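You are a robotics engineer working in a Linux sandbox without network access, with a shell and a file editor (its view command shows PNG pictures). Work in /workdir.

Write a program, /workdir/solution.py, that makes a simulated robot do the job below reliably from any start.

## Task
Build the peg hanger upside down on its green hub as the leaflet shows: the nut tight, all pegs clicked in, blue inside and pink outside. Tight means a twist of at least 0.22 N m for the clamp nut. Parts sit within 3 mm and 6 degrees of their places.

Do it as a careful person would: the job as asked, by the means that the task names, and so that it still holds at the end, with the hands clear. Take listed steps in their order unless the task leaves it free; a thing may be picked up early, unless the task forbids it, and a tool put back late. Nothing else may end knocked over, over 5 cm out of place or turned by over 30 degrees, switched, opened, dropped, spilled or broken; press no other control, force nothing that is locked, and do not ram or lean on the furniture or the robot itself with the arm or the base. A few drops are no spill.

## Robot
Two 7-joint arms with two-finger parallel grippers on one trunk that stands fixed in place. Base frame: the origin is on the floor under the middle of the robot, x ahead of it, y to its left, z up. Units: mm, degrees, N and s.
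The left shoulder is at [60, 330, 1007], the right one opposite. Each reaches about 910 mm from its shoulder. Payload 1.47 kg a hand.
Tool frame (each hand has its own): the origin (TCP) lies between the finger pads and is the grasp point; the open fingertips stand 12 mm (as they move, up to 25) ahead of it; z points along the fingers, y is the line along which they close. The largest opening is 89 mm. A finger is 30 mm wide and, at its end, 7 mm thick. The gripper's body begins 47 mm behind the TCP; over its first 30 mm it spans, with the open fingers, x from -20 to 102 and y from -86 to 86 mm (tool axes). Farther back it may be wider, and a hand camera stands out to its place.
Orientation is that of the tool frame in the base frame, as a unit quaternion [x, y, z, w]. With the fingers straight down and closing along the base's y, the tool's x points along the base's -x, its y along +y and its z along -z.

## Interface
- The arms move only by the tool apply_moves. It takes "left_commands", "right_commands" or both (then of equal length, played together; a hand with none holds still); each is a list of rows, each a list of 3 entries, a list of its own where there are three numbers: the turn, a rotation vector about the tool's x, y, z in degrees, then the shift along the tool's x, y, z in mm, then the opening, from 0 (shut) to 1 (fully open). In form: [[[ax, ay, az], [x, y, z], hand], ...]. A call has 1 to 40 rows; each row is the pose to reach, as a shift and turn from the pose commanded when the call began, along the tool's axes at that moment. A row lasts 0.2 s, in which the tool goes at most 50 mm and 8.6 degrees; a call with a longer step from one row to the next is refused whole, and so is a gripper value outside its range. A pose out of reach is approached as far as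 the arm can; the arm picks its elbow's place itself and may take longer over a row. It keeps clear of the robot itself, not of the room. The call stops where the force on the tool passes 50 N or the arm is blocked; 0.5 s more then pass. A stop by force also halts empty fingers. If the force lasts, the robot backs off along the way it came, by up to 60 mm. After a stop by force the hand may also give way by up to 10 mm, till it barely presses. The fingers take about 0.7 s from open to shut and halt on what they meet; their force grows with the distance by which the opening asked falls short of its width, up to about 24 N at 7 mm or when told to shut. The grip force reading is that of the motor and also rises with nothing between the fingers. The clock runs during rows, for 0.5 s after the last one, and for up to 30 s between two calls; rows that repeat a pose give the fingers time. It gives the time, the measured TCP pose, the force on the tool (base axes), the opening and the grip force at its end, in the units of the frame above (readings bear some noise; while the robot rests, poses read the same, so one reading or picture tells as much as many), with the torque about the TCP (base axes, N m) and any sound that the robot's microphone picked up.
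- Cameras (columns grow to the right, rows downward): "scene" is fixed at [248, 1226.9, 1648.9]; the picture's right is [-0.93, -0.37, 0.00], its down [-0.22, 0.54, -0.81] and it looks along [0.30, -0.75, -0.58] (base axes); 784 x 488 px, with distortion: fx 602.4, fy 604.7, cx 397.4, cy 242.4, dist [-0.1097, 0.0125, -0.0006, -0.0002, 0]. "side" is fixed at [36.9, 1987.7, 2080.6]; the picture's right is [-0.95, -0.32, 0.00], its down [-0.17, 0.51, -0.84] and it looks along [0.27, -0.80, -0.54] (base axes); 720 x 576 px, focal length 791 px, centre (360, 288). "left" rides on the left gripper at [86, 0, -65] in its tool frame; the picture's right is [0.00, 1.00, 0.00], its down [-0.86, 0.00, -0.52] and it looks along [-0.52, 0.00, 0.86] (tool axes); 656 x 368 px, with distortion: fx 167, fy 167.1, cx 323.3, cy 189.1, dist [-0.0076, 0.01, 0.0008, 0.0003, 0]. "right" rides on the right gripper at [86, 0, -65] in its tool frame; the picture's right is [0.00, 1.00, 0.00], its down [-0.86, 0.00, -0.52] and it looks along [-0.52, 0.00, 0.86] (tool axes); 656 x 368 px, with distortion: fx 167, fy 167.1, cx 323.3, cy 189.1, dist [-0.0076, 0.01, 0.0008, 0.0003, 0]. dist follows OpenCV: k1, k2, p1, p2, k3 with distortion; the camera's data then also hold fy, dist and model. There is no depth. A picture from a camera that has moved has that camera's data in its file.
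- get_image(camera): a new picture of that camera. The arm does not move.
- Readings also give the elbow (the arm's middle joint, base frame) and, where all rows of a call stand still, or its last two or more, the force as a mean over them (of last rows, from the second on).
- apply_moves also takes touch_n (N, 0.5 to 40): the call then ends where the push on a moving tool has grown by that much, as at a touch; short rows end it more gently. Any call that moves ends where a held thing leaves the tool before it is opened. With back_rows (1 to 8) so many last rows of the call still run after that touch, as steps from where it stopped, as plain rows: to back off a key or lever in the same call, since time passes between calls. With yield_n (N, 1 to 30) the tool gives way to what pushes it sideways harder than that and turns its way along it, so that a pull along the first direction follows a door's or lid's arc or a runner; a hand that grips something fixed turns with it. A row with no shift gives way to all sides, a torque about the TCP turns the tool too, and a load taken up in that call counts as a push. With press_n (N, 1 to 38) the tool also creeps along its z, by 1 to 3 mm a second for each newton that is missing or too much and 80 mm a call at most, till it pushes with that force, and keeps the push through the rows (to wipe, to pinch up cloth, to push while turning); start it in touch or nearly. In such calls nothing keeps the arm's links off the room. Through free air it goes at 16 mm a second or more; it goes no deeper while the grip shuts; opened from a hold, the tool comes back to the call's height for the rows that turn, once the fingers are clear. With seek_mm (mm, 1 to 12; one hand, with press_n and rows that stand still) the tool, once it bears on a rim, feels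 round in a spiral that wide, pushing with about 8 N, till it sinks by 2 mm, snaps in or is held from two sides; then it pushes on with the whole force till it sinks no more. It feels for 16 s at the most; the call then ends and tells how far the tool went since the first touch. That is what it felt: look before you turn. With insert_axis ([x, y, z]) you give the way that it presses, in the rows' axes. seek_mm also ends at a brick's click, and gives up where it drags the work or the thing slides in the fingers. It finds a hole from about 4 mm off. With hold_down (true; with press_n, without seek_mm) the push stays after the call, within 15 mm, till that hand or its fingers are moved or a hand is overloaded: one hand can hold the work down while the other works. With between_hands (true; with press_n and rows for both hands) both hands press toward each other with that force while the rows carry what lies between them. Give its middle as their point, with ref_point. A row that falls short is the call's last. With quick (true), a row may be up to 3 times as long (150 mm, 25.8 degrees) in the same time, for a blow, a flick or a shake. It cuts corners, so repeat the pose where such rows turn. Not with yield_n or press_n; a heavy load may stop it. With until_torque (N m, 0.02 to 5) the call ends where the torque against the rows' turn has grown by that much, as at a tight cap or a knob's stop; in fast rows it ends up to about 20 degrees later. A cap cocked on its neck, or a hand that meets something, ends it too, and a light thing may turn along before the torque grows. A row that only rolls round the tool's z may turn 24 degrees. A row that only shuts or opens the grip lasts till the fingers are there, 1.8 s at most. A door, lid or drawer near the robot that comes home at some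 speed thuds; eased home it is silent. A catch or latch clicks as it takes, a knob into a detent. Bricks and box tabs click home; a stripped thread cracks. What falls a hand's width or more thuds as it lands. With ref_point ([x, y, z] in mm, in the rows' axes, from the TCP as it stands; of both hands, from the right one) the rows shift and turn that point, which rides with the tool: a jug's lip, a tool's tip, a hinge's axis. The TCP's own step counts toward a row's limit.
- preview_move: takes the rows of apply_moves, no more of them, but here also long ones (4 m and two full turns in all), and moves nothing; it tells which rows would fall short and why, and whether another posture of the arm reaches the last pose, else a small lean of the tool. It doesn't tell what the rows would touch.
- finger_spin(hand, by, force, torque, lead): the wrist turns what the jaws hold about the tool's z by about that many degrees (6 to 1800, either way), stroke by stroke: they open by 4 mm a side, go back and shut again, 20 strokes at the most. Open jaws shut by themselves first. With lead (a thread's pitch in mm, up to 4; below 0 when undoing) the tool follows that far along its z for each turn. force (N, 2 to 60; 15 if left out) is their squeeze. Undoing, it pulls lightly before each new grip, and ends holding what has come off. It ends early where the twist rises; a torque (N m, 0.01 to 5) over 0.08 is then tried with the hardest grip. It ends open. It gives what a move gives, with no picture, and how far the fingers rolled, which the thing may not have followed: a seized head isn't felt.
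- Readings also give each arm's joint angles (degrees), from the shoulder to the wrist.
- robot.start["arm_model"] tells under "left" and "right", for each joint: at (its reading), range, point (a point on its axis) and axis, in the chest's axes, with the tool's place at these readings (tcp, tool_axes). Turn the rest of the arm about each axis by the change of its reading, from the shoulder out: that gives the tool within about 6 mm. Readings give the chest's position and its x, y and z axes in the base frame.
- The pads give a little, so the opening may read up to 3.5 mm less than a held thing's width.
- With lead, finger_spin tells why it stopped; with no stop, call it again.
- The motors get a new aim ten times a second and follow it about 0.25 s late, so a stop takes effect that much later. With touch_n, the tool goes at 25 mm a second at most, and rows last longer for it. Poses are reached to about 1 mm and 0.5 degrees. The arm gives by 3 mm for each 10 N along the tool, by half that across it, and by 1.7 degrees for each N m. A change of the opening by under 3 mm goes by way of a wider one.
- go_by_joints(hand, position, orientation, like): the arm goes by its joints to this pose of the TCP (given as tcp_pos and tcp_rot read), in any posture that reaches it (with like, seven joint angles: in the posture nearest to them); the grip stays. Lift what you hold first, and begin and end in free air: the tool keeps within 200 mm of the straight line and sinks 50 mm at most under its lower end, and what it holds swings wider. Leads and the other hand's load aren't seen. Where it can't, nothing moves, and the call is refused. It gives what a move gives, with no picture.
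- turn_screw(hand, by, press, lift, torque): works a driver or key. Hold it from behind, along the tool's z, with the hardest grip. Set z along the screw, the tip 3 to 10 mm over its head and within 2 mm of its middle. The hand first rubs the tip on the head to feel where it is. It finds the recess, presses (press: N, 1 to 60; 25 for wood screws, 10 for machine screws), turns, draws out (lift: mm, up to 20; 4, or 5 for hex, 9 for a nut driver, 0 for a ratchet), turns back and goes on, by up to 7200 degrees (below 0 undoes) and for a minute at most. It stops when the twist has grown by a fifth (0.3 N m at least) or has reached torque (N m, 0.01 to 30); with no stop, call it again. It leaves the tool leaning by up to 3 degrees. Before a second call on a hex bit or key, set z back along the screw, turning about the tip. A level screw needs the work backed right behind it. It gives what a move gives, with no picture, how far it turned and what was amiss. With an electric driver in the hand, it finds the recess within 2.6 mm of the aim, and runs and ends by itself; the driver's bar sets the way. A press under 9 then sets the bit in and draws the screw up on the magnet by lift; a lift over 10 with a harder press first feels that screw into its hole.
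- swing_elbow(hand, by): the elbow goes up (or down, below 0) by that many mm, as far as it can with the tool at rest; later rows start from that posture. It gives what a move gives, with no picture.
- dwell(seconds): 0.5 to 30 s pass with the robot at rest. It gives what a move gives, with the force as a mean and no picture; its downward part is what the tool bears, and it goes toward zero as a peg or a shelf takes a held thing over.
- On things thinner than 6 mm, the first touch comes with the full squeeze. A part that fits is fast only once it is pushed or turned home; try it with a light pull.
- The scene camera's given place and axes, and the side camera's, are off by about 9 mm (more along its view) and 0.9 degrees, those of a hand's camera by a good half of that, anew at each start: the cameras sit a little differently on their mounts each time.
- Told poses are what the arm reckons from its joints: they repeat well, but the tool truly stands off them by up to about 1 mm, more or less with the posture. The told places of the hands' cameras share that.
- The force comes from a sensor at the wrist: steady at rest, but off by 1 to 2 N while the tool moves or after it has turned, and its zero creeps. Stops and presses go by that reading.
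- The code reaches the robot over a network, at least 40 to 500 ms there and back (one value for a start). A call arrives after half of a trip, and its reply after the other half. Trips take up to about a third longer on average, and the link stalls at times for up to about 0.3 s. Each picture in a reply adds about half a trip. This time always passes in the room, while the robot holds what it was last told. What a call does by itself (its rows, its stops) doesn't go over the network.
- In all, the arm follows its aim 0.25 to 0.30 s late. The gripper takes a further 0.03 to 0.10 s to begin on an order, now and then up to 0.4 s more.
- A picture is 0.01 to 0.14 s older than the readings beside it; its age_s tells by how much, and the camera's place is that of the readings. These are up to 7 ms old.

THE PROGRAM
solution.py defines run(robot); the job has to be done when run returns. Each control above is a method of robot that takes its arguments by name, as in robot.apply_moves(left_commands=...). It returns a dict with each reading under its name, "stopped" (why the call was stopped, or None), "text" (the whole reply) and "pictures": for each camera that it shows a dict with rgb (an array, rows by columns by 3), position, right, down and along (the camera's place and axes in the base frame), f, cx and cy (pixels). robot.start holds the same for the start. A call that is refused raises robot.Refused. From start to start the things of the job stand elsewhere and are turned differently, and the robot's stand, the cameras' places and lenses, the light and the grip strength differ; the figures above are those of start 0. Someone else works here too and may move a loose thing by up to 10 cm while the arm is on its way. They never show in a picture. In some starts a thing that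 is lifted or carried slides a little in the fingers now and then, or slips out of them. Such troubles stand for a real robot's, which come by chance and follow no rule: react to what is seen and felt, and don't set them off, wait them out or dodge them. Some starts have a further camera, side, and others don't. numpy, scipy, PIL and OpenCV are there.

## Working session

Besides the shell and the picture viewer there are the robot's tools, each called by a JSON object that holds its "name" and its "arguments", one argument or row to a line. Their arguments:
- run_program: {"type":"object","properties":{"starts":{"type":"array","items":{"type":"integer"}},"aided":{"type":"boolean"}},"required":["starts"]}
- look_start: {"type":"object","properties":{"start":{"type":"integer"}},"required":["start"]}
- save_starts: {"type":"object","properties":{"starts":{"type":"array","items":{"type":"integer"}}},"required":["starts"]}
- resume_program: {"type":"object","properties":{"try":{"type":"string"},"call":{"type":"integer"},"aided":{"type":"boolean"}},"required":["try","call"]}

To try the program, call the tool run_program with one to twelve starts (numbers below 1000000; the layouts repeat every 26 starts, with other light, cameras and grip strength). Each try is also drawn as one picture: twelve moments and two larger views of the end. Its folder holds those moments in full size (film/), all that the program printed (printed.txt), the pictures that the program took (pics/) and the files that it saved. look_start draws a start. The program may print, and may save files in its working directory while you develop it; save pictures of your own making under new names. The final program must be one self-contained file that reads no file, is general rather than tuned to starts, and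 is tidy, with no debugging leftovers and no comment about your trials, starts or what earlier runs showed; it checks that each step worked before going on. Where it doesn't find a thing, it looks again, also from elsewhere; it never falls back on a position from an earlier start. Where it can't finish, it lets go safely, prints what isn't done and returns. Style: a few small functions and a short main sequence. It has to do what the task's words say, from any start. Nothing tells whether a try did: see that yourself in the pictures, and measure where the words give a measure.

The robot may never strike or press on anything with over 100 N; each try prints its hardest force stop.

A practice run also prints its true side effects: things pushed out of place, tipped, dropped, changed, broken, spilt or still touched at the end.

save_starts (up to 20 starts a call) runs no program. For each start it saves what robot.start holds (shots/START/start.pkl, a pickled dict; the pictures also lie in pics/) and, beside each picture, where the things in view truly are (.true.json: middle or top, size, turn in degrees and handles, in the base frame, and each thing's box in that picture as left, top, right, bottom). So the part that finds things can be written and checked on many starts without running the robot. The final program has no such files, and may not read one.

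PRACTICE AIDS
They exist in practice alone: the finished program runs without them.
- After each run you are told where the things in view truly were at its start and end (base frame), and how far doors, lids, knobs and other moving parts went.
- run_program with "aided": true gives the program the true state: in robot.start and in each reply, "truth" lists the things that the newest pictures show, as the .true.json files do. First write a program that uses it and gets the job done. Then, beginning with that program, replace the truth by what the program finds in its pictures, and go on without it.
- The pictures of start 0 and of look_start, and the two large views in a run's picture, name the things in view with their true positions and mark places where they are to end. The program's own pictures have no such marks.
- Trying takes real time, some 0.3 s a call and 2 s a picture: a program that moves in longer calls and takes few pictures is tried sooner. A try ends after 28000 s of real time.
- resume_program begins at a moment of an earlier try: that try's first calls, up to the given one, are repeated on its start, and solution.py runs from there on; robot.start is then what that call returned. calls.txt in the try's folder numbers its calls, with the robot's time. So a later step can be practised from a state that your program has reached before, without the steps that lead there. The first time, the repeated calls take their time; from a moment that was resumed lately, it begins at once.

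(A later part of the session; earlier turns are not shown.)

View /workdir/tmp/a.png

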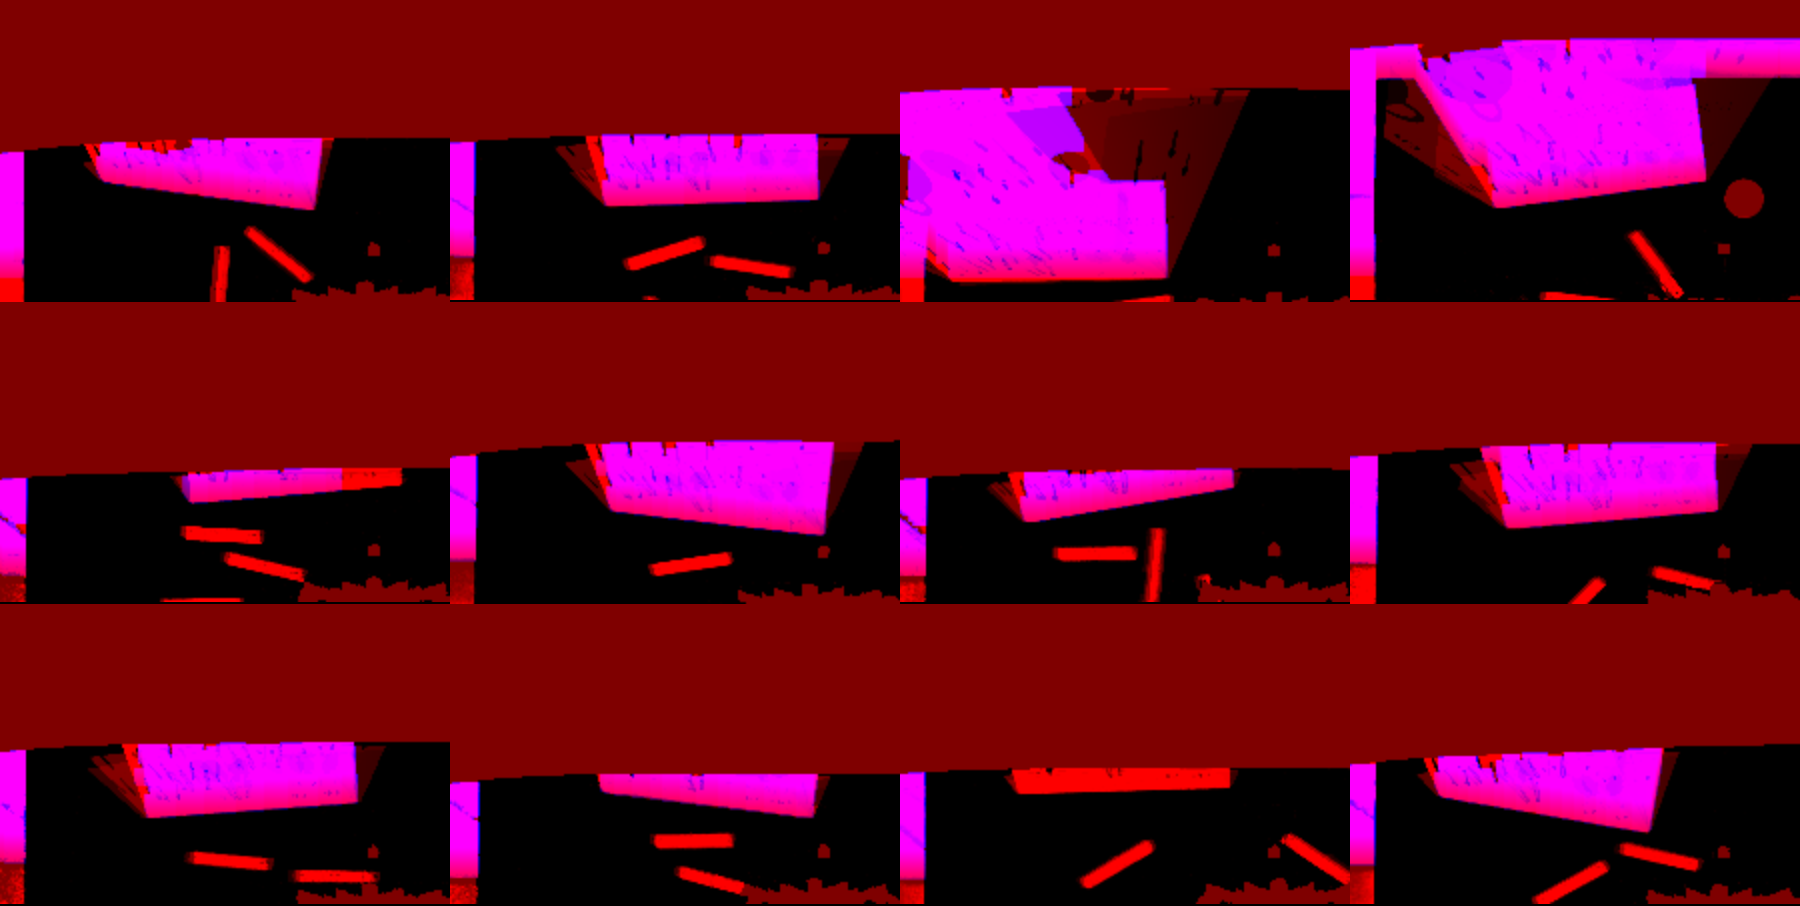

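```bash
cd /workdir && ls && wc -l src/*.py && cat build.sh && cat src/a_head.py src/b_picture.py src/c_hand.py
```

```text
__pycache__
build.sh
dev.py
geo.py
kin.py
lib0.py
mont.py
off.py
pics
rep.py
runs
shots
solution.py
src
start0
t1.py
t10.py
t11.py
t12.py
t13.py
t14.py
t15.py
t16.py
t17.py
t18.py
t19.py
t2.py
t20.py
t21.py
t22.py
t23.py
t24.py
t25.py
t26.py
t27.py
t28.py
t29.py
t3.py
t30.py
t31.py
t32.py
t33.py
t34.py
t35.py
t4.py
t5.py
t6.py
t7.py
t8.py
t9.py
tmp
   82 src/a_head.py
  134 src/b_picture.py
  131 src/c_hand.py
   89 src/d_parts.py
  138 src/e_see.py
  125 src/f_bench.py
  144 src/g_plan.py
  241 src/h_steps.py
 1084 total
#!/bin/bash
# usage: build.sh parts... -> solution.py
cd /workdir; : > solution.py
for p in "$@"; do if [ -f "$p" ]; then cat "$p" >> solution.py; else cat src/${p}_*.py >> solution.py; fi; done
python -m py_compile solution.py
"""Builds the peg hanger on its hub: five arms, the clamp nut, five blue and five pink pegs.

Poses are 4 x 4 matrices in the base frame (mm, degrees). Every place is measured with the hand
cameras; only the sizes of the kit's parts and of the gripper are given.
"""
import copy
import functools
import itertools
from collections import namedtuple

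import cv2
import numpy as np
from scipy import ndimage
from scipy.optimize import least_squares, linear_sum_assignment
from scipy.spatial import KDTree
from scipy.spatial.transform import Rotation

X, Y, Z = np.eye(3)


# ---------------------------------------------------------------- poses

def shift(x=0.0, y=0.0, z=0.0):
    pose = np.eye(4)
    pose[:3, 3] = x, y, z
    return pose


def turn(axis, degrees):
    """Rotation about a unit axis; an array of angles gives a stack of poses."""
    a = np.radians(degrees)[..., None, None]
    cross = np.zeros((4, 4))
    cross[:3, :3] = np.cross(np.eye(3), axis)
    return np.eye(4) + np.sin(a) * cross + (1 - np.cos(a)) * (cross @ cross)


def screw(numbers):
    """Pose from six numbers: a shift and a rotation vector."""
    pose = shift(*numbers[:3])
    pose[:3, :3] = cv2.Rodrigues(np.radians(numbers[3:6]))[0]
    return pose


def unscrew(pose):
    return np.r_[pose[:3, 3], Rotation.from_matrix(pose[:3, :3]).as_rotvec(degrees=True)]


def flat(x, y, z, yaw=0.0):
    return shift(x, y, z) @ turn(Z, yaw)


def inv(pose):
    return np.linalg.inv(pose)


def apply(pose, points):
    return np.asarray(points, float) @ pose[:3, :3].T + pose[:3, 3]


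def place(pose):
    return pose[..., :3, 3]


def bearing(vector):
    return np.degrees(np.arctan2(vector[..., 1], vector[..., 0]))


def apart(a, b):
    return np.linalg.norm(place(a)[..., :2] - place(b)[..., :2], axis=-1)


def sine(degrees):
    return abs(np.sin(np.radians(degrees)))


def grid(*axes):
    return np.stack(np.meshgrid(*axes, indexing="ij"), -1).astype(float)


def ring(degrees):
    a = np.radians(degrees)
    return np.stack([np.cos(a), np.sin(a), 0 * a], -1)


# ---------------------------------------------------------------- pictures

TABLE_BROWN = np.array([79, 61, 48.5])
CONTRAST = {"green": (-1, 1, 0), "wood": (0.8, 0.8, -1), "white": (0, 0, 1), "blue": (-1, 0, 1), "pink": (0.6, -1.2, 0.9)}


class Picture:
    """A white-balanced picture of a hand's camera; black stands for what it doesn't show."""

    def __init__(self, data, hand):
        axes = np.array([data["right"], data["down"], data["along"]], float).T
        self.told = shift(*data["position"])
        self.told[:3, :3] = Rotation.from_matrix(axes).as_matrix()
        self.hand, self.pose = hand, self.told @ screw(hand.mount)
        self.focal = np.array([data["f"], data.get("fy", data["f"])])
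        self.centre = np.array([data["cx"], data["cy"]])
        self.lens = np.array(data.get("dist", np.zeros(5)), float)
        self.rgb = (data["rgb"] * hand.balance).astype(np.float32)
        body = gripper(round(hand.width))
        self.fingers, self.brim = apply(hand.pose, body[body[:, 2] > -46]), apply(hand.pose, (30, 0, -47))

    def distance(self, points):
        return np.linalg.norm(points - place(self.pose), axis=-1)

    def project(self, points):
        local = (points - place(self.pose)) @ self.pose[:3, :3]
        depth = np.maximum(local[..., 2], 1e-3)
        x, y = np.clip(local[..., 0] / depth, -3, 3), np.clip(local[..., 1] / depth, -3, 3)
        k1, k2, p1, p2, k3 = self.lens
        r2 = np.minimum(x * x + y * y, 6)
        gain = 1 + r2 * (k1 + r2 * (k2 + r2 * k3))
        bent = [x * gain + 2 * p1 * x * y + p2 * (r2 + 2 * x * x),
                y * gain + 2 * p2 * x * y + p1 * (r2 + 2 * y * y)]
        return np.stack(bent, -1) * self.focal + self.centre

    def colours(self, pixels):
        rows = pixels.reshape(-1, pixels.shape[-2], 2).astype(np.float32)
        found = [cv2.remap(self.rgb, part, None, cv2.INTER_CUBIC) for part in np.array_split(rows, len(rows) // 30000 + 1)]
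        return np.maximum(np.concatenate(found), 0).reshape(pixels.shape[:-1] + (3,))

    def sample(self, points):
        return self.colours(self.project(points))

    def without(self, points):
        """A copy that is black where the gripper or these points stand in the way."""
        other, mask, points = copy.copy(self), np.zeros(self.rgb.shape[:2], np.uint8), np.r_[points, self.fingers]
        mask[int(self.project(self.brim)[1]):] = 1
        pixels = self.project(points).round().astype(int)
        seen = ((pixels >= 0) & (pixels < mask.shape[::-1])).all(1)
        sizes = np.clip(600 / self.distance(points), 2, 9).round()
        for size in np.unique(sizes[seen]):
            dots = np.zeros_like(mask)
            dots[tuple(pixels[seen & (sizes == size)].T[::-1])] = 1
            mask |= cv2.dilate(dots, round_kernel(size))
        other.rgb = self.rgb * (1 - mask[..., None])
        return other


def round_kernel(radius):
    return cv2.getStructuringElement(cv2.MORPH_ELLIPSE, (2 * int(radius) + 1,) * 2)


def ramp(value, low, high):
    return np.clip((value - low) / (high - low), 0, 1)


def share(colour, rgb):
    """How well, from 0 to 1, each pixel fits a named colour."""
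    red, green, blue = np.moveaxis(np.log(rgb + 6), -1, 0)
    u, v, light = green - red, blue - green, rgb.max(-1)
    if colour == "green":
        return ramp(u, 0.1, 0.25) * ramp(v, -0.08, -0.18) * ramp(light, 25, 40)
    if colour == "blue":
        return ramp(u + v, 0.08, 0.25) * ramp(v, 0, 0.08) * ramp(u, -0.04, 0.04) * ramp(light, 20, 35)
    if colour == "pink":
        return ramp(u, -0.25, -0.4) * ramp(v, -0.06, 0.06) * ramp(light, 30, 50)
    if colour == "wood":
        return ramp(u, -0.05, -0.15) * ramp(v, -0.22, -0.32) * ramp(rgb[..., 1], 66, 82)
    if colour == "table":
        return ramp(u, -0.06, -0.12) * ramp(v, 0.04, -0.01) * ramp(rgb[..., 1], 140, 120)
    return ramp(rgb.min(-1), 60, 88) * ramp(np.hypot(u, v + 0.04), 0.22, 0.13)


def find_edges(picture, pose, piece, reach):
    """Looks within reach mm of a convex piece's outline for the places where its colour ends.

    Gives the outline's points in the piece's frame, the pixels of the edges, the outline's normals
    in the picture, and which of the points have an edge.
    """
    corners, colour, is_hole = piece
    pixels = picture.project(apply(pose, corners))
    hull = cv2.convexHull(pixels.astype(np.float32), returnPoints=False)[:, 0]
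    hull = np.r_[hull, hull[0]]
    sides = np.diff(pixels[hull], axis=0)
    run = np.r_[0, np.cumsum(np.linalg.norm(sides, axis=1) + 1e-6)]
    count = int(np.clip(run[-1] / 3, 16, 90))
    at = (np.arange(count) + 0.5) * run[-1] / count
    points = np.stack([np.interp(at, run, values) for values in corners[hull].T], 1)
    out = (sides / np.diff(run)[:, None])[np.searchsorted(run, at) - 1, ::-1] * [1, -1] * (-1 if is_hole else 1)
    pixels = picture.project(apply(pose, points))
    span = np.clip(reach * picture.focal[0] / picture.distance(apply(pose, points)), 1.2, 14)
    steps = np.arange(-span.max() - 3, span.max() + 3, 0.25)
    rgb = picture.colours(pixels[:, None] + out[:, None] * steps[:, None])
    drop = -ndimage.gaussian_filter1d(rgb @ CONTRAST[colour], 3, order=1) * 4
    rows, best = np.arange(count), np.where(abs(steps) <= span[:, None], drop, -1e9).argmax(1)
    before, peak, after = (drop[rows, best + k] for k in (-1, 0, 1))
    offset = steps[best] + 0.125 * (before - after) / np.minimum(before - 2 * peak + after, -1e-6)
    inside, outside = rgb[rows, best - 9], rgb[rows, best + 9]
    good = (peak > 4) & (peak >= np.maximum(before, after)) & (share(colour, inside) > 0.4) & (outside.max(1) > 0.5)
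    if colour != "white" and not is_hole:
        good &= (share(colour, outside) < 0.6) & (np.ptp(outside, axis=1) > 0.12 * outside.max(1))
    return points, pixels + out * offset[:, None], out, good


def fit(model, spread, reaches):
    """Fits numbers, each expected within its spread of zero, to edges.

    model(numbers) yields (picture, pose, piece). Gives the numbers and, for each piece, the share
    of its outline that lies on an edge in the end.
    """
    def misses(trial):
        return [((picture.project(apply(pose, points[good])) - pixels[good]) * out[good]).sum(1)
                for (picture, pose, _), (points, pixels, out, good) in zip(model(trial), found)]

    spread = np.array(spread, float)
    numbers = 0 * spread
    for reach in reaches:
        found = [find_edges(*outline, reach) for outline in model(numbers)]
        numbers = numbers + spread * least_squares(
            lambda step: np.concatenate(misses(numbers + spread * step) + [0.5 * (numbers / spread + step)]),
            0 * spread, loss="soft_l1" if reach > 2 else "cauchy", f_scale=0.4, max_nfev=25).x
    return numbers, np.array([(abs(miss) < 0.8).sum() / len(edges[0]) for miss, edges in zip(misses(numbers), found)])


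# ---------------------------------------------------------------- hands

CAMERA = shift(86, 0, -65) @ turn(Y, -31)
FINGERTIP = 24


class Trouble(Exception):
    """A step didn't work."""


def pointing(yaw, tilt=0.0):
    """Fingers down with the camera on the side of yaw, then tilted so that they point that way."""
    return turn(Z, yaw) @ turn(X, 180) @ turn(Y, tilt)


class Hand:
    """One arm with its gripper and its camera. grip is the tool's pose in the frame of the held part."""

    def __init__(self, robot, name):
        self.robot, self.name, self.side = robot, name, 1 if name == "left" else -1
        model, chest = robot.start["arm_model"][name], np.array(robot.start["chest position"])
        self.zero, self.limits = np.array(model["at"]), np.array(model["range"])
        self.points = np.array(model["point"]) + chest
        self.axes = np.array(model["axis"]) / np.linalg.norm(model["axis"], axis=1, keepdims=True)
        self.zero_pose = shift(*(model["tcp"] + chest))
        self.zero_pose[:3, :3] = Rotation.from_matrix(np.transpose(model["tool_axes"])).as_matrix()
        self.shoulder = self.points[0]
        self.home = shift(*self.shoulder + [270, 190 * self.side, 50]) @ pointing(0)
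        self.balance, self.mount, self.opening, self.held, self.grip = None, np.zeros(6), 89.0, None, None
        self.read(robot.start)

    def read(self, reply):
        self.pose = shift(*reply[self.name + "_tcp_pos"])
        self.pose[:3, :3] = Rotation.from_quat(reply[self.name + "_tcp_rot"]).as_matrix()
        self.width, self.joints = reply[self.name + "_grip_width"], np.array(reply[self.name + "_joint angles"])
        self.text = reply["text"]
        if self.held:
            self.held.pose = self.pose @ inv(self.grip)
            if self.width < 4:
                self.held = None
                raise Trouble("a part slipped out of the fingers")
        return reply["stopped"]

    def forward(self, joints):
        """Tool poses for rows of joint angles, with each joint's point and axis."""
        frame, points, axes = np.tile(np.eye(4), (len(joints), 1, 1)), [], []
        for point, axis, angle in zip(self.points, self.axes, (joints - self.zero).T):
            points.append(frame[:, :3] @ np.r_[point, 1])
            axes.append(frame[:, :3, :3] @ axis)
            frame = frame @ (shift(*point) @ turn(axis, angle) @ shift(*-point))
        return frame @ self.zero_pose, np.stack(points, 1), np.stack(axes, 1)

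    def solve(self, poses, like=None):
        """Joint angles for a stack of poses, with the elbow up or like given ones, and whether each is well within reach."""
        poses = np.reshape(poses, (-1, 4, 4))
        joints = np.tile([0, 30, 0, 75, 0, 60, 0.0] if like is None else like, (len(poses), 1))
        if like is None:
            joints[:, 0] = np.sign(self.axes[0, 2]) * bearing(place(poses) - 200 * poses[:, :3, 2] - self.shoulder)
            roll = inv(self.forward(joints)[0]) @ poses
            joints[:, 6] = np.sign(self.axes[0, 2]) * bearing(roll[:, :2, 0] + roll[:, 1::-1, 1] * [1, -1])
        for _ in range(16):
            tools, points, axes = self.forward(joints)
            twist = Rotation.from_matrix(poses[:, :3, :3] @ tools[:, :3, :3].transpose(0, 2, 1)).as_rotvec()
            error = np.c_[(place(poses) - place(tools)) / 300, twist]
            slope = np.concatenate([np.cross(axes, place(tools)[:, None] - points) / 300, axes], 2)
            slope[:, 2] = 0
            step = slope @ np.linalg.solve(slope.transpose(0, 2, 1) @ slope + 1e-3 * np.eye(6), error[..., None])
            joints += np.degrees(step[..., 0]) / np.maximum(1, abs(step).max(1) / 0.45)
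            joints[:, 3] = np.maximum(joints[:, 3], 33)
        if like is None:
            joints[:, 6] = (joints[:, 6] + 180) % 360 - 180
        inside = ((joints > self.limits[:, 0] + 6) & (joints < self.limits[:, 1] - 6)).all(1)
        return joints, inside & (np.linalg.norm(error, axis=1) < 0.002)

    def reaches(self, poses, rise=0):
        """Which poses of a stack are within reach, also when lifted by rise."""
        poses = np.reshape(poses, (-1, 4, 4))
        good = np.linalg.norm(place(poses) - 250 * poses[:, :3, 2] - self.shoulder, axis=1) < 790
        for height in {0, rise}:
            if good.any():
                good[good] = self.solve(shift(z=height) @ poses[good])[1]
        return good

    def raised(self, pose, height):
        """The pose lifted to a height and drawn in toward the shoulder as far as the reach asks for."""
        inward = ring(bearing(self.shoulder - place(pose)))
        poses = np.array([shift(*inward[:2] * way, max(height - pose[2, 3], 0)) @ pose for way in range(0, 120, 4)])
        return poses[self.reaches(poses).argmax()]

    def swing(self, joints, halvings=4):
        """Goes by the joints; a swing that the robot refuses as a whole is made in halves."""
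        pose = self.forward(joints[None])[0][0]
        try:
            return self.read(self.robot.go_by_joints(hand=self.name, position=place(pose).tolist(), like=joints.tolist(),
                                                     orientation=Rotation.from_matrix(pose[:3, :3]).as_quat().tolist()))
        except self.robot.Refused as refusal:
            if not halvings:
                raise Trouble(refusal)
            return self.swing((self.joints + joints) / 2, halvings - 1) or self.swing(joints, halvings - 1)

    def move(self, *poses, opening=None, step=30.0, rest=0, **options):
        """Goes through the poses in straight lines; tells why the call was stopped, if it was."""
        self.opening = self.opening if opening is None else opening
        rows, last = [], np.zeros(6)
        for pose in poses or [self.pose]:
            goal = unscrew(inv(self.pose) @ pose)
            count = 1 + int(max(np.linalg.norm(goal[:3] - last[:3]) / step, np.linalg.norm(goal[3:] - last[3:]) / 7))
            rows += [[row[3:].tolist(), row[:3].tolist(), self.opening / 89]
                     for row in np.linspace(last, goal, count + 1)[1:]]
            last = goal
        rows += rows[-1:] * rest
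        return self.read(self.robot.apply_moves(**{self.name + "_commands": rows}, **options))

    def press(self, force, rest=2, **options):
        """Pushes straight down, however the tool is tilted."""
        return self.move(rest=rest, press_n=force, insert_axis=(-self.pose[2, :3]).tolist(), **options)

    def body(self):
        """Points of the gripper and of what it holds, in the tool frame."""
        held = apply(inv(self.grip), SHAPES[self.held.kind]) if self.held else np.zeros((0, 3))
        return np.r_[gripper(round(self.width)), held]

    def picture(self):
        """A new picture; the first one, which shows mostly table, sets the white balance."""
        data = self.robot.get_image(camera=self.name)["pictures"][self.name]
        if self.balance is None:
            rgb = data["rgb"].reshape(-1, 3)
            self.balance = TABLE_BROWN / np.median(rgb[rgb[:, 0] > 1.3 * rgb[:, 2] + 3], 0)
        return Picture(data, self)
```

```bash
cd /workdir && cat src/d_parts.py src/e_see.py
```

```text
# ---------------------------------------------------------------- shapes

def solid(*boxes, step=4.0):
    """Points that fill boxes, each given as x from, x to, y from, y to, z from, z to."""
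    return np.concatenate([grid(*(np.linspace(low, high, 2 + int((high - low) / step))
                                  for low, high in zip(box[::2], box[1::2]))).reshape(-1, 3) for box in boxes])


def disc(radius, low, high):
    points = solid((-radius, radius, -radius, radius, low, high))
    return points[np.hypot(points[:, 0], points[:, 1]) < radius + 1]


@functools.lru_cache(None)
def gripper(opening):
    """Points of the gripper, the camera and the wrist in the tool frame."""
    h = opening / 2
    link = solid((-8, 8, 0, 38, -8, 0), step=6)
    link[:, 2] -= link[:, 1] * (0.5 + opening / 150)
    half = np.r_[solid((-15, 15, h, h + 7, 14, 24), (-15, 15, h, h + 13, -15, 14), (-15, 15, h, h + 16, -47, -15), step=6),
                 link + [0, h + 15, -16],
                 solid((-25, 32, 0, 55, -80, -46), (-38, 38, 0, 55, -170, -80), (-58, -30, 0, 19, -125, -78),
                       (38, 110, 0, 18, -125, -88), (70, 110, 0, 18, -88, -62), (-52, 52, 0, 52, -290, -150), step=11)]
    return np.r_[half, half * [1, -1, 1]].astype(np.float32)


# An arm's origin is under its root hole, the nut's under its middle, a peg's at the tip of its stem.
SOCKETS = {"blue": 73, "pink": 131}
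SHAPES = {"arm": solid((-10, 143, -9, 9, 0, 13)), "nut": np.r_[disc(36, 0, 4), disc(16, 4, 22)],
          **dict.fromkeys(SOCKETS, solid((-2, 2, -2, 2, 0, 9), (-8, 8, -6, 6, 9, 45), (-6, 6, -6, 6, 45, 81)))}
COUNTS = {"arm": 5, "nut": 1, "blue": 5, "pink": 5}
NAMES = {"hub": "hub", "arm": "hanger arm", "nut": "clamp nut", "blue": "blue peg", "pink": "pink peg"}
ARM_TOP, BOSS_TOP, STEM, RACK_HEIGHT = 12, 14, 9, 16

# The hub's origin is the middle of its upper face, with x along a spoke of the jig.
PIN_RADIUS, JIG_HEIGHT = 27.5, 73.5
SPOKES = turn(Z, np.arange(5) * 72.0)
JIG = np.concatenate([disc(46, -6, 10), disc(5, 0, 24), disc(30, -JIG_HEIGHT, -6), solid((-60, 60, -60, 60, -17, -6))] + [
    apply(spoke, solid((0, 175, -14, 14, -17, -6), (75, 175, -6, 6, -6, 0), (143, 157, -7, 7, -JIG_HEIGHT, -17)))
    for spoke in SPOKES])
SHAPES["hub"] = disc(46, 0, 0)


def block(*box):
    return grid(box[:2], box[2:4], box[4:]).reshape(-1, 3)


def circles(radius, *heights, x=0.0):
    return np.concatenate([radius * ring(np.arange(0, 360, 6)) + [x, 0, z] for z in heights])


# Convex pieces whose outlines show in a picture: their corners, their colour, and whether they are holes.
PIECES = {"hub": [(circles(46, -4.3, 0), "green", False)] +
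                 [(apply(spoke, block(80, 175, -14, 14, -17, -6.3)), "wood", False) for spoke in SPOKES],
          "arm": [(block(-10, 143, -9, 9, ARM_TOP, ARM_TOP), "white", False), (circles(4.35, ARM_TOP), "white", True)] +
                 [(circles(3.2, BOSS_TOP, x=x), "white", True) for x in SOCKETS.values()],
          "nut": [(circles(36, 0, 4), "green", False), (circles(3.5, 22), "green", True)],
          "socket": [(circles(3.2, STEM), "white", True)]}
PIECES.update({colour: [(np.r_[circles(6.7, STEM, 12), block(-8.5, 8.5, -6, 6, 23, 23), block(-3.5, 3.5, -6, 6, 80.3, 80.3)], colour, False)]
               for colour in SOCKETS})


class Part:
    def __init__(self, kind, pose):
        self.kind, self.name, self.pose, self.mounted = kind, NAMES[kind], pose, False

    def points(self):
        return apply(self.pose, SHAPES[self.kind])


class Heights:
    """A map of how high things stand over the table, with a margin round them."""

    def __init__(self, points, table):
        self.map = np.full((700, 900), table, np.float32)
        np.maximum.at(self.map, self.cells(points), points[:, 2])
        self.map = cv2.dilate(self.map, cv2.getStructuringElement(cv2.MORPH_ELLIPSE, (5, 5)))

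    def cells(self, points):
        return (np.clip(points[..., 0] / 2 + 0.5, 0, 699).astype(int),
                np.clip(points[..., 1] / 2 + 450.5, 0, 899).astype(int))

    def room(self, poses, points):
        """The least height of the points over the map, at any of the poses."""
        poses = np.reshape(poses, (-1, 4, 4))
        moved = points @ poses[:, :3, :3].transpose(0, 2, 1) + place(poses)[:, None]
        return (moved[..., 2] - self.map[self.cells(moved)]).min()


# ---------------------------------------------------------------- finding things

def plane(middle, half, z, cell=2.0):
    """A level grid of points round a middle, half mm to each side."""
    half = np.broadcast_to(half, 2)
    return grid(*(np.arange(m - h, m + h, cell) for m, h in zip(middle, half)), [z])[:, :, 0]


def from_above(pictures, points, colour):
    """At each point, from -1 where the pictures show the table there to 1 where they show the colour."""
    total, weights = 0, 1e-12
    for picture in pictures:
        rgb = picture.sample(points)
        miss = share("table", rgb)
        hit, weight = share(colour, rgb) * (1 - miss), picture.distance(points) ** -2
        total, weights = total + weight * (hit - miss), weights + weight * np.maximum(hit + miss, 0.3 * (rgb.max(-1) > 1))
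    return (total / weights).astype(np.float32)


def peaks(scores, least, spacing):
    """The cells of a map's local maxima, the best first."""
    scores = ndimage.gaussian_filter(scores.astype(float), 0.7)
    cells, found = np.argwhere((scores == ndimage.maximum_filter(scores, spacing)) & (scores > least)), []
    for cell in sorted(map(tuple, cells), key=lambda cell: -scores[cell]):
        if all(abs(np.subtract(cell, other)).max() > spacing / 2 for other in found):
            found.append(cell)
    return found


def match(image, inside, around):
    return cv2.filter2D(image, -1, inside / inside.sum() - around / around.sum(), borderType=cv2.BORDER_CONSTANT)


def find_hub(pictures):
    """The hub roughly: a green disc in a wooden surround at the same place in all pictures."""
    radius, best = np.linalg.norm(plane((0, 0), 66, 0, 4), axis=-1), (0, None)
    for z in range(600, 950, 10):
        points = plane((600, 0), (350, 500), z, 4)
        rgb = np.array([picture.sample(points) for picture in pictures])
        image = (share("green", rgb) - share("wood", rgb)).mean(0).astype(np.float32)
        scores = match(image, radius < 44, (radius > 48) & (radius < 60))
        best = max(best, (scores.max(), tuple(points.reshape(-1, 3)[scores.argmax()])))
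    if best[0] < 0.7:
        return None
    hubs = flat(*best[1]) @ turn(Z, np.arange(-36, 36.0))
    rails = np.concatenate([apply(spoke, solid((85, 165, -10, 10, -4, -4))) for spoke in SPOKES])
    return max(hubs, key=lambda hub: sum(share("wood", p.sample(apply(hub, rails))).sum() for p in pictures))


def calibrate(hand, pictures, hub):
    """Finds the hub and the camera's error on its mount together, from views of the hub all round."""
    def model(numbers):
        for picture in pictures:
            picture.pose = picture.told @ screw(numbers[:6])
            yield from ((picture, hub @ flat(*numbers[6:]), piece) for piece in PIECES["hub"])

    numbers, met = fit(model, [6, 6, 6, 0.6, 0.6, 0.6, 10, 10, 10, 3], (12, 6, 3, 1.5))
    hand.mount = numbers[:6]
    return hub @ flat(*numbers[6:]), met.mean()


def find_tall(pictures, hub):
    """Points on top of big pale things beyond the hub, such as the leaflet, which leans back from its foot."""
    pictures = [picture.without(apply(hub, JIG)) for picture in pictures]
    points = plane(place(hub)[:2] + [350, 0], (250, 800), hub[2, 3] - JIG_HEIGHT, 4)
    pale = ndimage.binary_opening(from_above(pictures, points, "white") > 0.1, np.ones((7, 7)))
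    pale = ndimage.binary_propagation(ndimage.binary_erosion(pale, np.ones((13, 13))), mask=pale)
    pale = ndimage.binary_fill_holes(np.pad(pale, ((0, 1), (0, 0)), constant_values=True))[:-1]
    points[..., 2] += np.minimum(4 + 2.2 * 4 * pale.cumsum(0), 280)
    return points[pale]


def measure(pictures, pose, kind, spread, about=None):
    """Fits a thing's pose to its outlines, and tells what share of each was met at best.

    spread holds how far off the pose may be along and about the axes of its own frame, or of the frame about.
    """
    free, about = np.flatnonzero(spread), pose if about is None else about
    moved = lambda numbers: about @ screw(numbers @ np.eye(6)[free]) @ inv(about) @ pose
    numbers, met = fit(lambda numbers: ((picture, moved(numbers), piece) for picture in pictures for piece in PIECES[kind]),
                       np.array(spread)[free], (5, 2.5, 1.2))
    return moved(numbers), met.reshape(len(pictures), -1).max(0)


def is_there(met):
    """Whether enough of a part's outline, and of a hole if it has any, was met."""
    return met[0] > 0.2 and met[int(len(met) > 1):].max() > 0.3


def best_fit(pictures, poses, kind, spread, about=None):
    """Measures from each of several first guesses in the nearest pictures and keeps the best."""
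    near = sorted(pictures, key=lambda picture: picture.distance(place(poses[0])))[:4]
    return max((measure(near, pose, kind, spread, about) for pose in poses), key=lambda result: result[1].sum())


def find_arms(pictures, points):
    image, offsets = from_above(pictures, points + ARM_TOP * Z, "white"), plane((1, 1), 91, 0)
    yaws, scores, found = np.arange(0, 180, 4), [], []
    for yaw in yaws:
        along, across, _ = np.moveaxis(abs(offsets @ turn(Z, yaw)[:3, :3]), -1, 0)
        scores.append(match(image, (along < 76) & (across < 8), (along < 88) & (across < 24) & ((along > 79) | (across > 16))))
    for cell in peaks(np.max(scores, 0), 1.15, 13):
        middle = flat(*points[cell], yaws[np.argmax([score[cell] for score in scores])])
        if all(abs(apply(inv(arm), place(middle))[1]) > 12 or apart(arm @ shift(66.5), middle) > 110 for arm in found):
            pose, met = best_fit(pictures, middle @ turn(Z, [0, 180]) @ shift(-66.5), "arm", (5, 3, 0, 0, 0, 3))
            if met[0] > 0.3 and is_there(met):
                found.append(pose)
    return found


def find_nuts(pictures, points):
    radius = np.linalg.norm(plane((1, 1), 57, 0), axis=-1)
    scores = match(from_above(pictures, points + 4 * Z, "green"), radius < 35, (radius > 40) & (radius < 52))
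    fits = [measure(pictures, shift(*points[cell]), "nut", (5, 5, 0, 0, 0, 0)) for cell in peaks(scores, 1.2, 35)]
    return [pose for pose, met in fits if met[0] > 0.3]


def find_pegs(pictures, points, colour):
    """Pegs that stand in the rack: their colour fills the same upright line in all pictures."""
    points = points[::2, ::2] + [0, 0, RACK_HEIGHT - STEM]
    scores = np.mean([from_above(pictures, points + z * Z, colour) for z in (25, 42, 58, 75)], 0)
    fits = [best_fit(pictures, shift(*points[cell]) @ turn(Z, [0, 60, 120]), colour, (3, 3, 0, 0, 0, 20))
            for cell in peaks(scores, 0.6, 9)]
    return [pose for pose, met in fits if met[0] > 0.4]


def find_parts(pictures, points, kind):
    if kind in SOCKETS:
        return find_pegs(pictures, points, kind)
    return find_arms(pictures, points) if kind == "arm" else find_nuts(pictures, points)


def find_table(pictures, points):
    """The outline of the table's top."""
    bare = ndimage.binary_opening(from_above(pictures, points, "white") < -0.6, iterations=12)
    return cv2.convexHull(points[bare][:, :2].astype(np.float32))
```

```bash
cd /workdir && cat src/f_bench.py src/g_plan.py
```

```text
# ---------------------------------------------------------------- the bench

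# Views: the yaw, distance and lean of the camera; for the loose parts, first the place beside the hub.
HUB_VIEWS = [(0, 260, 25), (-140, 190, 0), (-70, 170, 0), (0, 160, 35), (70, 170, 0), (100, 200, 30), (140, 190, 0)]
CHECK_VIEWS = [[(-80, 210, 10), (0, 230, 0), (80, 210, 10)], [(140, 260, 0), (40, 240, 30), (-40, 240, 30), (-140, 260, 0)]]
TABLE_VIEWS = [[(-30, 150, 0, 300, 10), (-30, 330, 80, 270, 20), (-30, 330, 0, 340, 0), (-30, 330, -80, 270, 20)],
               [(130, 150, 0, 260, 10), (100, 450, 0, 280, 10), (-130, 480, 120, 280, 0), (-130, 120, -120, 260, 0),
                (-50, 60, -60, 260, 35), (0, 80, 0, 280, 40)]]


class Bench:
    """What is known of the things on the table, and the hands' ways over them."""

    def __init__(self, robot):
        self.hands = [Hand(robot, "left"), Hand(robot, "right")]
        self.hub, self.table, self.outline = None, 0.0, None
        self.fixed, self.parts, self.holes = np.zeros((0, 3)), [], []

    def loose(self, kind):
        return [part for part in self.parts if part.kind == kind and not part.mounted]

    def from_edge(self, point):
        return cv2.pointPolygonTest(self.outline, point[:2].tolist(), True)

    def points(self, *skipped):
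        return np.concatenate([self.fixed] + [part.points() for part in self.parts if part not in skipped])

    def heights(self, *skipped, under=1e4):
        points = self.points(*skipped)
        return Heights(points[points[:, 2] < self.table + under], self.table)

    def swing(self, hand, goal):
        """Swings a hand to a pose or over it, rising first as far as the way there needs."""
        tops = self.heights(hand.held)
        for height in min(hand.pose[2, 3], goal[2, 3]) + np.arange(0, 400, 15):
            start = hand.raised(hand.pose, height)
            way = np.linspace(hand.solve(start, hand.joints)[0][0], hand.solve(hand.raised(goal, height))[0][0], 50)
            if tops.room(hand.forward(way)[0], hand.body()) > 18:
                break
        else:
            raise Trouble("there is no free way for the hand")
        if np.linalg.norm(place(start) - place(hand.pose)) > 3:
            hand.move(start)
        if hand.swing(way[-1]):
            raise Trouble("the hand met something on its way")

    def park(self, *hands):
        for hand in hands:
            if apart(hand.pose, hand.home) > 20:
                self.swing(hand, hand.home)

    def travel(self, hand, *poses, opening=None):
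        """Takes a hand through poses in free air, with the other one out of the way."""
        self.park(*(other for other in self.hands if other is not hand))
        self.swing(hand, poses[0])
        if opening or np.linalg.norm(place(poses[-1]) - place(hand.pose)) > 4:
            hand.move(*poses, opening=opening, step=20)

    def view(self, hand, target, yaw, distance, lean):
        """A picture of a point; the camera leans and backs off as much more as reach and room ask for."""
        tops, away = self.heights(hand.held), flat(*target, bearing(target - hand.shoulder))
        for more, back in sorted(itertools.product(range(-20, 50, 5), range(0, 150, 30)), key=lambda way: abs(way[0]) + way[1]):
            pose = away @ turn(Y, -more) @ pointing(yaw, lean) @ shift(z=-distance - back) @ inv(CAMERA)
            if hand.reaches(pose)[0] and tops.room(pose, hand.body()) > 30:
                self.travel(hand, pose)
                break
        return hand.picture()

    def hide(self, picture, part):
        """The picture without what stands between the camera and a part."""
        own, others = part.points(), self.points(part)[len(self.fixed) if part is self.hub else 0:]
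        others = others[others[:, 2] > own[:, 2].min() + 11]
        nearest = KDTree(picture.project(own)).query(picture.project(others))[1]
        return picture.without(others[picture.distance(others) < picture.distance(own)[nearest]])

    def find_hub(self):
        """Finds the hub, the table's height and the leaflet, and calibrates both cameras on the hub."""
        self.park(*self.hands)
        for x, z in ((520, 90), (420, 130)):
            overview = []
            for hand, y in itertools.product(self.hands, (-280, 0)):
                self.travel(hand, shift(*hand.shoulder + [x, y * hand.side, z]) @ pointing(0) @ inv(CAMERA))
                overview.append(hand.picture())
            rough = find_hub(overview)
            if rough is not None:
                break
        else:
            raise Trouble("the hub isn't to be seen")
        self.set_hub(rough, overview)
        pictures = {hand: [self.view(hand, place(rough), *view) for view in HUB_VIEWS] for hand in self.hands[::-1]}
        (first, first_met), (second, second_met) = (calibrate(hand, views, rough) for hand, views in pictures.items())
        if min(first_met, second_met) < 0.3:
            raise Trouble("the views of the hub don't agree")
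        for picture in overview:
            picture.pose = picture.told @ screw(picture.hand.mount)
        self.set_hub(first @ screw(unscrew(inv(first) @ second) / 2), overview)
        return overview + [picture for views in pictures.values() for picture in views[:2] + views[-1:]]

    def set_hub(self, pose, overview):
        self.hub, self.table = Part("hub", pose), pose[2, 3] - JIG_HEIGHT
        self.tall = find_tall(overview, pose)
        self.fixed = np.r_[apply(pose, JIG), self.tall]

    def survey(self, pictures=()):
        """Finds all loose parts anew; while some are missing, it looks again from elsewhere."""
        mounted, pictures = [part for part in self.parts if part.mounted], list(pictures)
        hidden = np.concatenate([apply(self.hub.pose, JIG)] + [part.points() for part in mounted])
        points, leaflet = plane(place(self.hub.pose)[:2] + [50, 50], (330, 720), self.table), Heights(self.tall, self.table)
        for views in TABLE_VIEWS:
            for hand in sorted(self.hands, key=lambda hand: -apart(hand.pose, hand.home)):
                pictures += [self.view(hand, place(self.hub.pose) + [x, y * hand.side, -JIG_HEIGHT], yaw * hand.side, *view)
                             for x, y, yaw, *view in views]
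            clear = [picture.without(hidden) for picture in pictures]
            self.outline = find_table(clear, points) if self.outline is None else self.outline
            found = [Part(kind, pose) for kind in COUNTS for pose in find_parts(clear, points, kind)]
            self.parts = mounted + [part for part in found if self.from_edge(part.points().mean(0)) > 0
                                    and leaflet.room(np.eye(4), part.points().mean(0, keepdims=True)) > -25]
            if all(sum(part.kind == kind for part in self.parts) >= count for kind, count in COUNTS.items()):
                break
        for part in self.parts:
            if part.kind in SOCKETS and not part.mounted and all(apart(part.pose, hole) > 10 for hole in self.holes):
                self.holes.append(part.pose)
                self.fixed = np.r_[self.fixed, solid((-32, 32, -32, 32, 0, RACK_HEIGHT)) + [*place(part.pose)[:2], self.table]]


# ---------------------------------------------------------------- planning

class Kind:
    """How a kind of part is held.

    A grip is a cost and a frame on the part that lies back mm ahead of the TCP. A slant is a cost, a swivel,
    a roll and an opening: the hand comes down turned by so much, and the closing fingers turn the part into
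    the grip. The hand takes a last look from hover mm over a pick, and goes straight for clear mm over a goal.
    """

    def __init__(self, grips, slants, back, width, hover, clear, spread):
        self.costs, self.frames = (np.array(column) for column in zip(*sorted(grips, key=lambda grip: grip[0])))
        self.grips, self.slants, self.back = self.frames @ shift(z=-back), sorted(slants), back
        self.width, self.opening, self.hover, self.clear, self.spread = width, self.slants[0][3], hover, clear, spread

    def picks(self, pose, swivel, roll, opening):
        frames = pose @ self.frames
        frames[:, :3, :3] = turn(Z, swivel)[:3, :3] @ frames[:, :3, :3]
        return shift(z=(opening / 2 + 4) * sine(roll)) @ frames @ turn(X, roll) @ shift(z=-self.back)


def both_ways(*angles):
    return sorted({sign * angle for angle in angles for sign in (1, -1)})


KINDS = {
    "arm": Kind([(abs(x - 52) / 20 + max(x - 102, 0) / 4 + abs(tilt) / 8 + 2 * (side == 0), shift(x, 0, 2.5 + 15 * sine(tilt)) @ pointing(side, tilt))
                 for x in range(2, 143, 10) for side in (0, 180) for tilt in both_ways(0, 12, 24, 36) + [48, 58]],
                [(abs(swivel) / 4 + abs(roll) / 2, swivel, roll, {0: 28, 15: 36, 30: 48, 45: 64}[abs(swivel)])
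                 for swivel in both_ways(0, 15, 30, 45) for roll in both_ways(0, 5, 10)],
                back=FINGERTIP, width=18, hover=28, clear=25, spread=(4, 3, 0, 0, 0, 2)),
    "nut": Kind([(tilt / 4, shift(z=6.5 + 15 * sine(tilt)) @ pointing(0, tilt)) for tilt in range(0, 51, 10)],
                [(abs(swivel) / 90, swivel, 0, 46) for swivel in range(-180, 180, 15)],
                back=FINGERTIP, width=33, hover=32, clear=17, spread=(4, 4, 0, 0, 0, 0)),
    **dict.fromkeys(SOCKETS, Kind(
        [(abs(z - 54) / 5 + abs(tilt) / 8, shift(z=z) @ pointing(side, tilt))
         for z in (47, 54, 62, 72) for side in (0, 180) for tilt in both_ways(0, 8, 16, 24, 32) + [40, 48]],
        [(abs(swivel) / 4, swivel, 0, 26 + abs(swivel) // 5) for swivel in both_ways(0, 15, 30)],
        back=0, width=12, hover=60, clear=55, spread=(0.25, 1, 0, 0, 0, 0)))}
RISE = 80
EXITS = [(np.zeros(2), 0)] + [(way * ring(heading)[:2], yaw) for yaw in (0, 25, -25, 50, -50)
                              for way in range(20, 121, 20) for heading in range(0, 360, 30)]

# A goal is a place on a host part: its pose in the host's frame, and the (cost, yaw) turns that it allows.
Goal = namedtuple("Goal", "host offset turns")
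Pick = namedtuple("Pick", "cost hand part grip opening route")


def way_out(hand, part, pick, grip, body, tops, floor):
    """The hand's route from a pick to free air; a part that lies under the jig is drawn out sideways."""
    shape, lifted, tip = SHAPES[part.kind][::3], shift(z=15) @ pick, shift(*apply(pick, FINGERTIP * Z))
    for way, yaw in EXITS:
        out = shift(*way) @ tip @ turn(Z, yaw) @ inv(tip) @ lifted
        if tops.room(out @ inv(grip), shape) > 0:
            line = np.array([lifted @ screw(step) for step in np.linspace(0, unscrew(inv(lifted) @ out), 14)])
            if not way.any() or (floor.room(line[3:] @ inv(grip), shape) > 0 and all(tops.room(pose, body) > 1.5 for pose in line[::-1])
                                 and hand.reaches(line, RISE - 15).all()):
                return np.array([pick, lifted, out, shift(z=RISE - 15) @ out])


def pick_options(bench, part, skipped=None):
    """The cheapest way to take a part up, for each hand and grip that has one."""
    kind, tops, floor, found = KINDS[part.kind], bench.heights(part, skipped), bench.heights(part, skipped, under=45), {}
    for hand, (cost, swivel, roll, opening) in itertools.product(bench.hands, kind.slants):
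        todo = np.array([i for i in range(len(kind.grips)) if (hand, i) not in found], int)
        if len(kind.grips) - len(todo) > 40:
            continue
        picks = kind.picks(part.pose, swivel, roll, opening)
        for i in todo[hand.reaches(picks[todo], RISE)]:
            if tops.room(picks[i], gripper(opening)) < 1:
                continue
            if swivel and part.kind == "arm":
                pivot = shift(*place(part.pose @ kind.frames[i]))
                if floor.room(pivot @ turn(Z, np.linspace(0, swivel, 7)) @ inv(pivot) @ part.pose, SHAPES["arm"]) < -1:
                    continue
            route = way_out(hand, part, picks[i], kind.grips[i], gripper(opening), tops, floor)
            if route is not None:
                found[hand, i] = Pick(cost + kind.costs[i], hand, part, kind.grips[i], opening, route)
    return found


def place_options(bench, name, goal, skipped=None):
    """The cheapest turn of a goal, as (cost, offset), for each hand and grip that can put a part there."""
    kind, tops, found = KINDS[name], bench.heights(skipped), {}
    usable = np.arange(1 if name == "nut" else len(kind.grips))
    for hand, (cost, yaw) in itertools.product(bench.hands, sorted(goal.turns)):
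        todo = np.array([i for i in usable if (hand, i) not in found], int)
        tools = goal.host.pose @ goal.offset @ turn(Z, yaw) @ kind.grips
        for i in todo[hand.reaches(tools[todo], kind.clear)]:
            if tops.room(tools[i], gripper(kind.opening)) > -2:
                found[hand, i] = cost, goal.offset @ turn(Z, yaw)
    return found


def direct(picks, places):
    """The cheapest (cost, pick, offset) that takes a part to a goal in one go; offset is None if there is none."""
    ways = [(pick.cost + places[key][0], pick, places[key][1]) if key in places else (pick.cost + 40, pick, None)
            for key, pick in picks.items()]
    return min(ways, key=lambda way: way[0], default=(1000, None, None))


def next_move(bench, name, goals):
    """Shares the goals out among the loose parts, and gives the pick, the goal and the offset to begin with."""
    parts = bench.loose(name)
    places = [place_options(bench, name, goal) for goal in goals]
    ways = [[direct(picks, options) for options in places] for picks in (pick_options(bench, part) for part in parts)]
    costs = np.reshape([[way[0] for way in row] for row in ways], (len(parts), len(goals)))
    pairs = [(i, j) for i, j in zip(*linear_sum_assignment(costs ** 1.5)) if ways[i][j][1]]
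    if not pairs:
        raise Trouble(f"no {NAMES[name]} is found within reach")
    i, j = min(pairs, key=lambda pair: apart(parts[pair[0]].pose @ shift(66.5), bench.hub.pose) if name == "arm" else -costs[pair])
    return ways[i][j][1], goals[j], ways[i][j][2]


def resting_places(bench, hand):
    """Stacks of poses at which the held part could rest: empty holes of the rack for a peg, else the table."""
    if hand.held.kind in SOCKETS:
        return [hole @ turn(Z, both_ways(0, 30, 150) + [180]) for hole in bench.holes
                if all(apart(hole, part.pose) > 10 for part in bench.parts if part is not hand.held)]
    along = SHAPES[hand.held.kind][:, 0]
    spots = [point for point in plane(place(bench.hub.pose)[:2], (200, 500), bench.table, 40).reshape(-1, 3)
             if bench.from_edge(point) > np.ptp(along) / 2 + 30]
    return [shift(*point) @ turn(Z, np.arange(0, 360, 20)) @ shift(-along.mean())
            for point in sorted(spots, key=lambda point: point[0] + 0.5 * abs(point[1] - hand.pose[1, 3] / 2))]


def free_spot(bench, hand, goals):
    """A pose at which the held part can be put down, and best be taken on to one of the goals."""
    part, tops = hand.held, bench.heights(hand.held)
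    margin, lift = (0, STEM + 1) if part.kind in SOCKETS else (20, 1)
    around = np.array([shift(*margin * ring(heading)[:2], lift) for heading in range(0, 360, 60)])
    places, found = [place_options(bench, part.kind, goal, part) for goal in goals], []
    for poses in resting_places(bench, hand):
        for pose in poses[hand.reaches(poses @ hand.grip, RISE)]:
            if (tops.room(around @ pose, SHAPES[part.kind]) > 0
                    and tops.room(shift(z=1 - lift) @ around @ pose @ hand.grip, gripper(KINDS[part.kind].opening)) > 0):
                picks = pick_options(bench, Part(part.kind, pose), part)
                found.append((min((direct(picks, options)[0] for options in places), default=0), pose))
                break
        if found and (found[-1][0] < 5 or len(found) > 20):
            break
    return min(found, key=lambda way: way[0], default=(0, None))[1]
```

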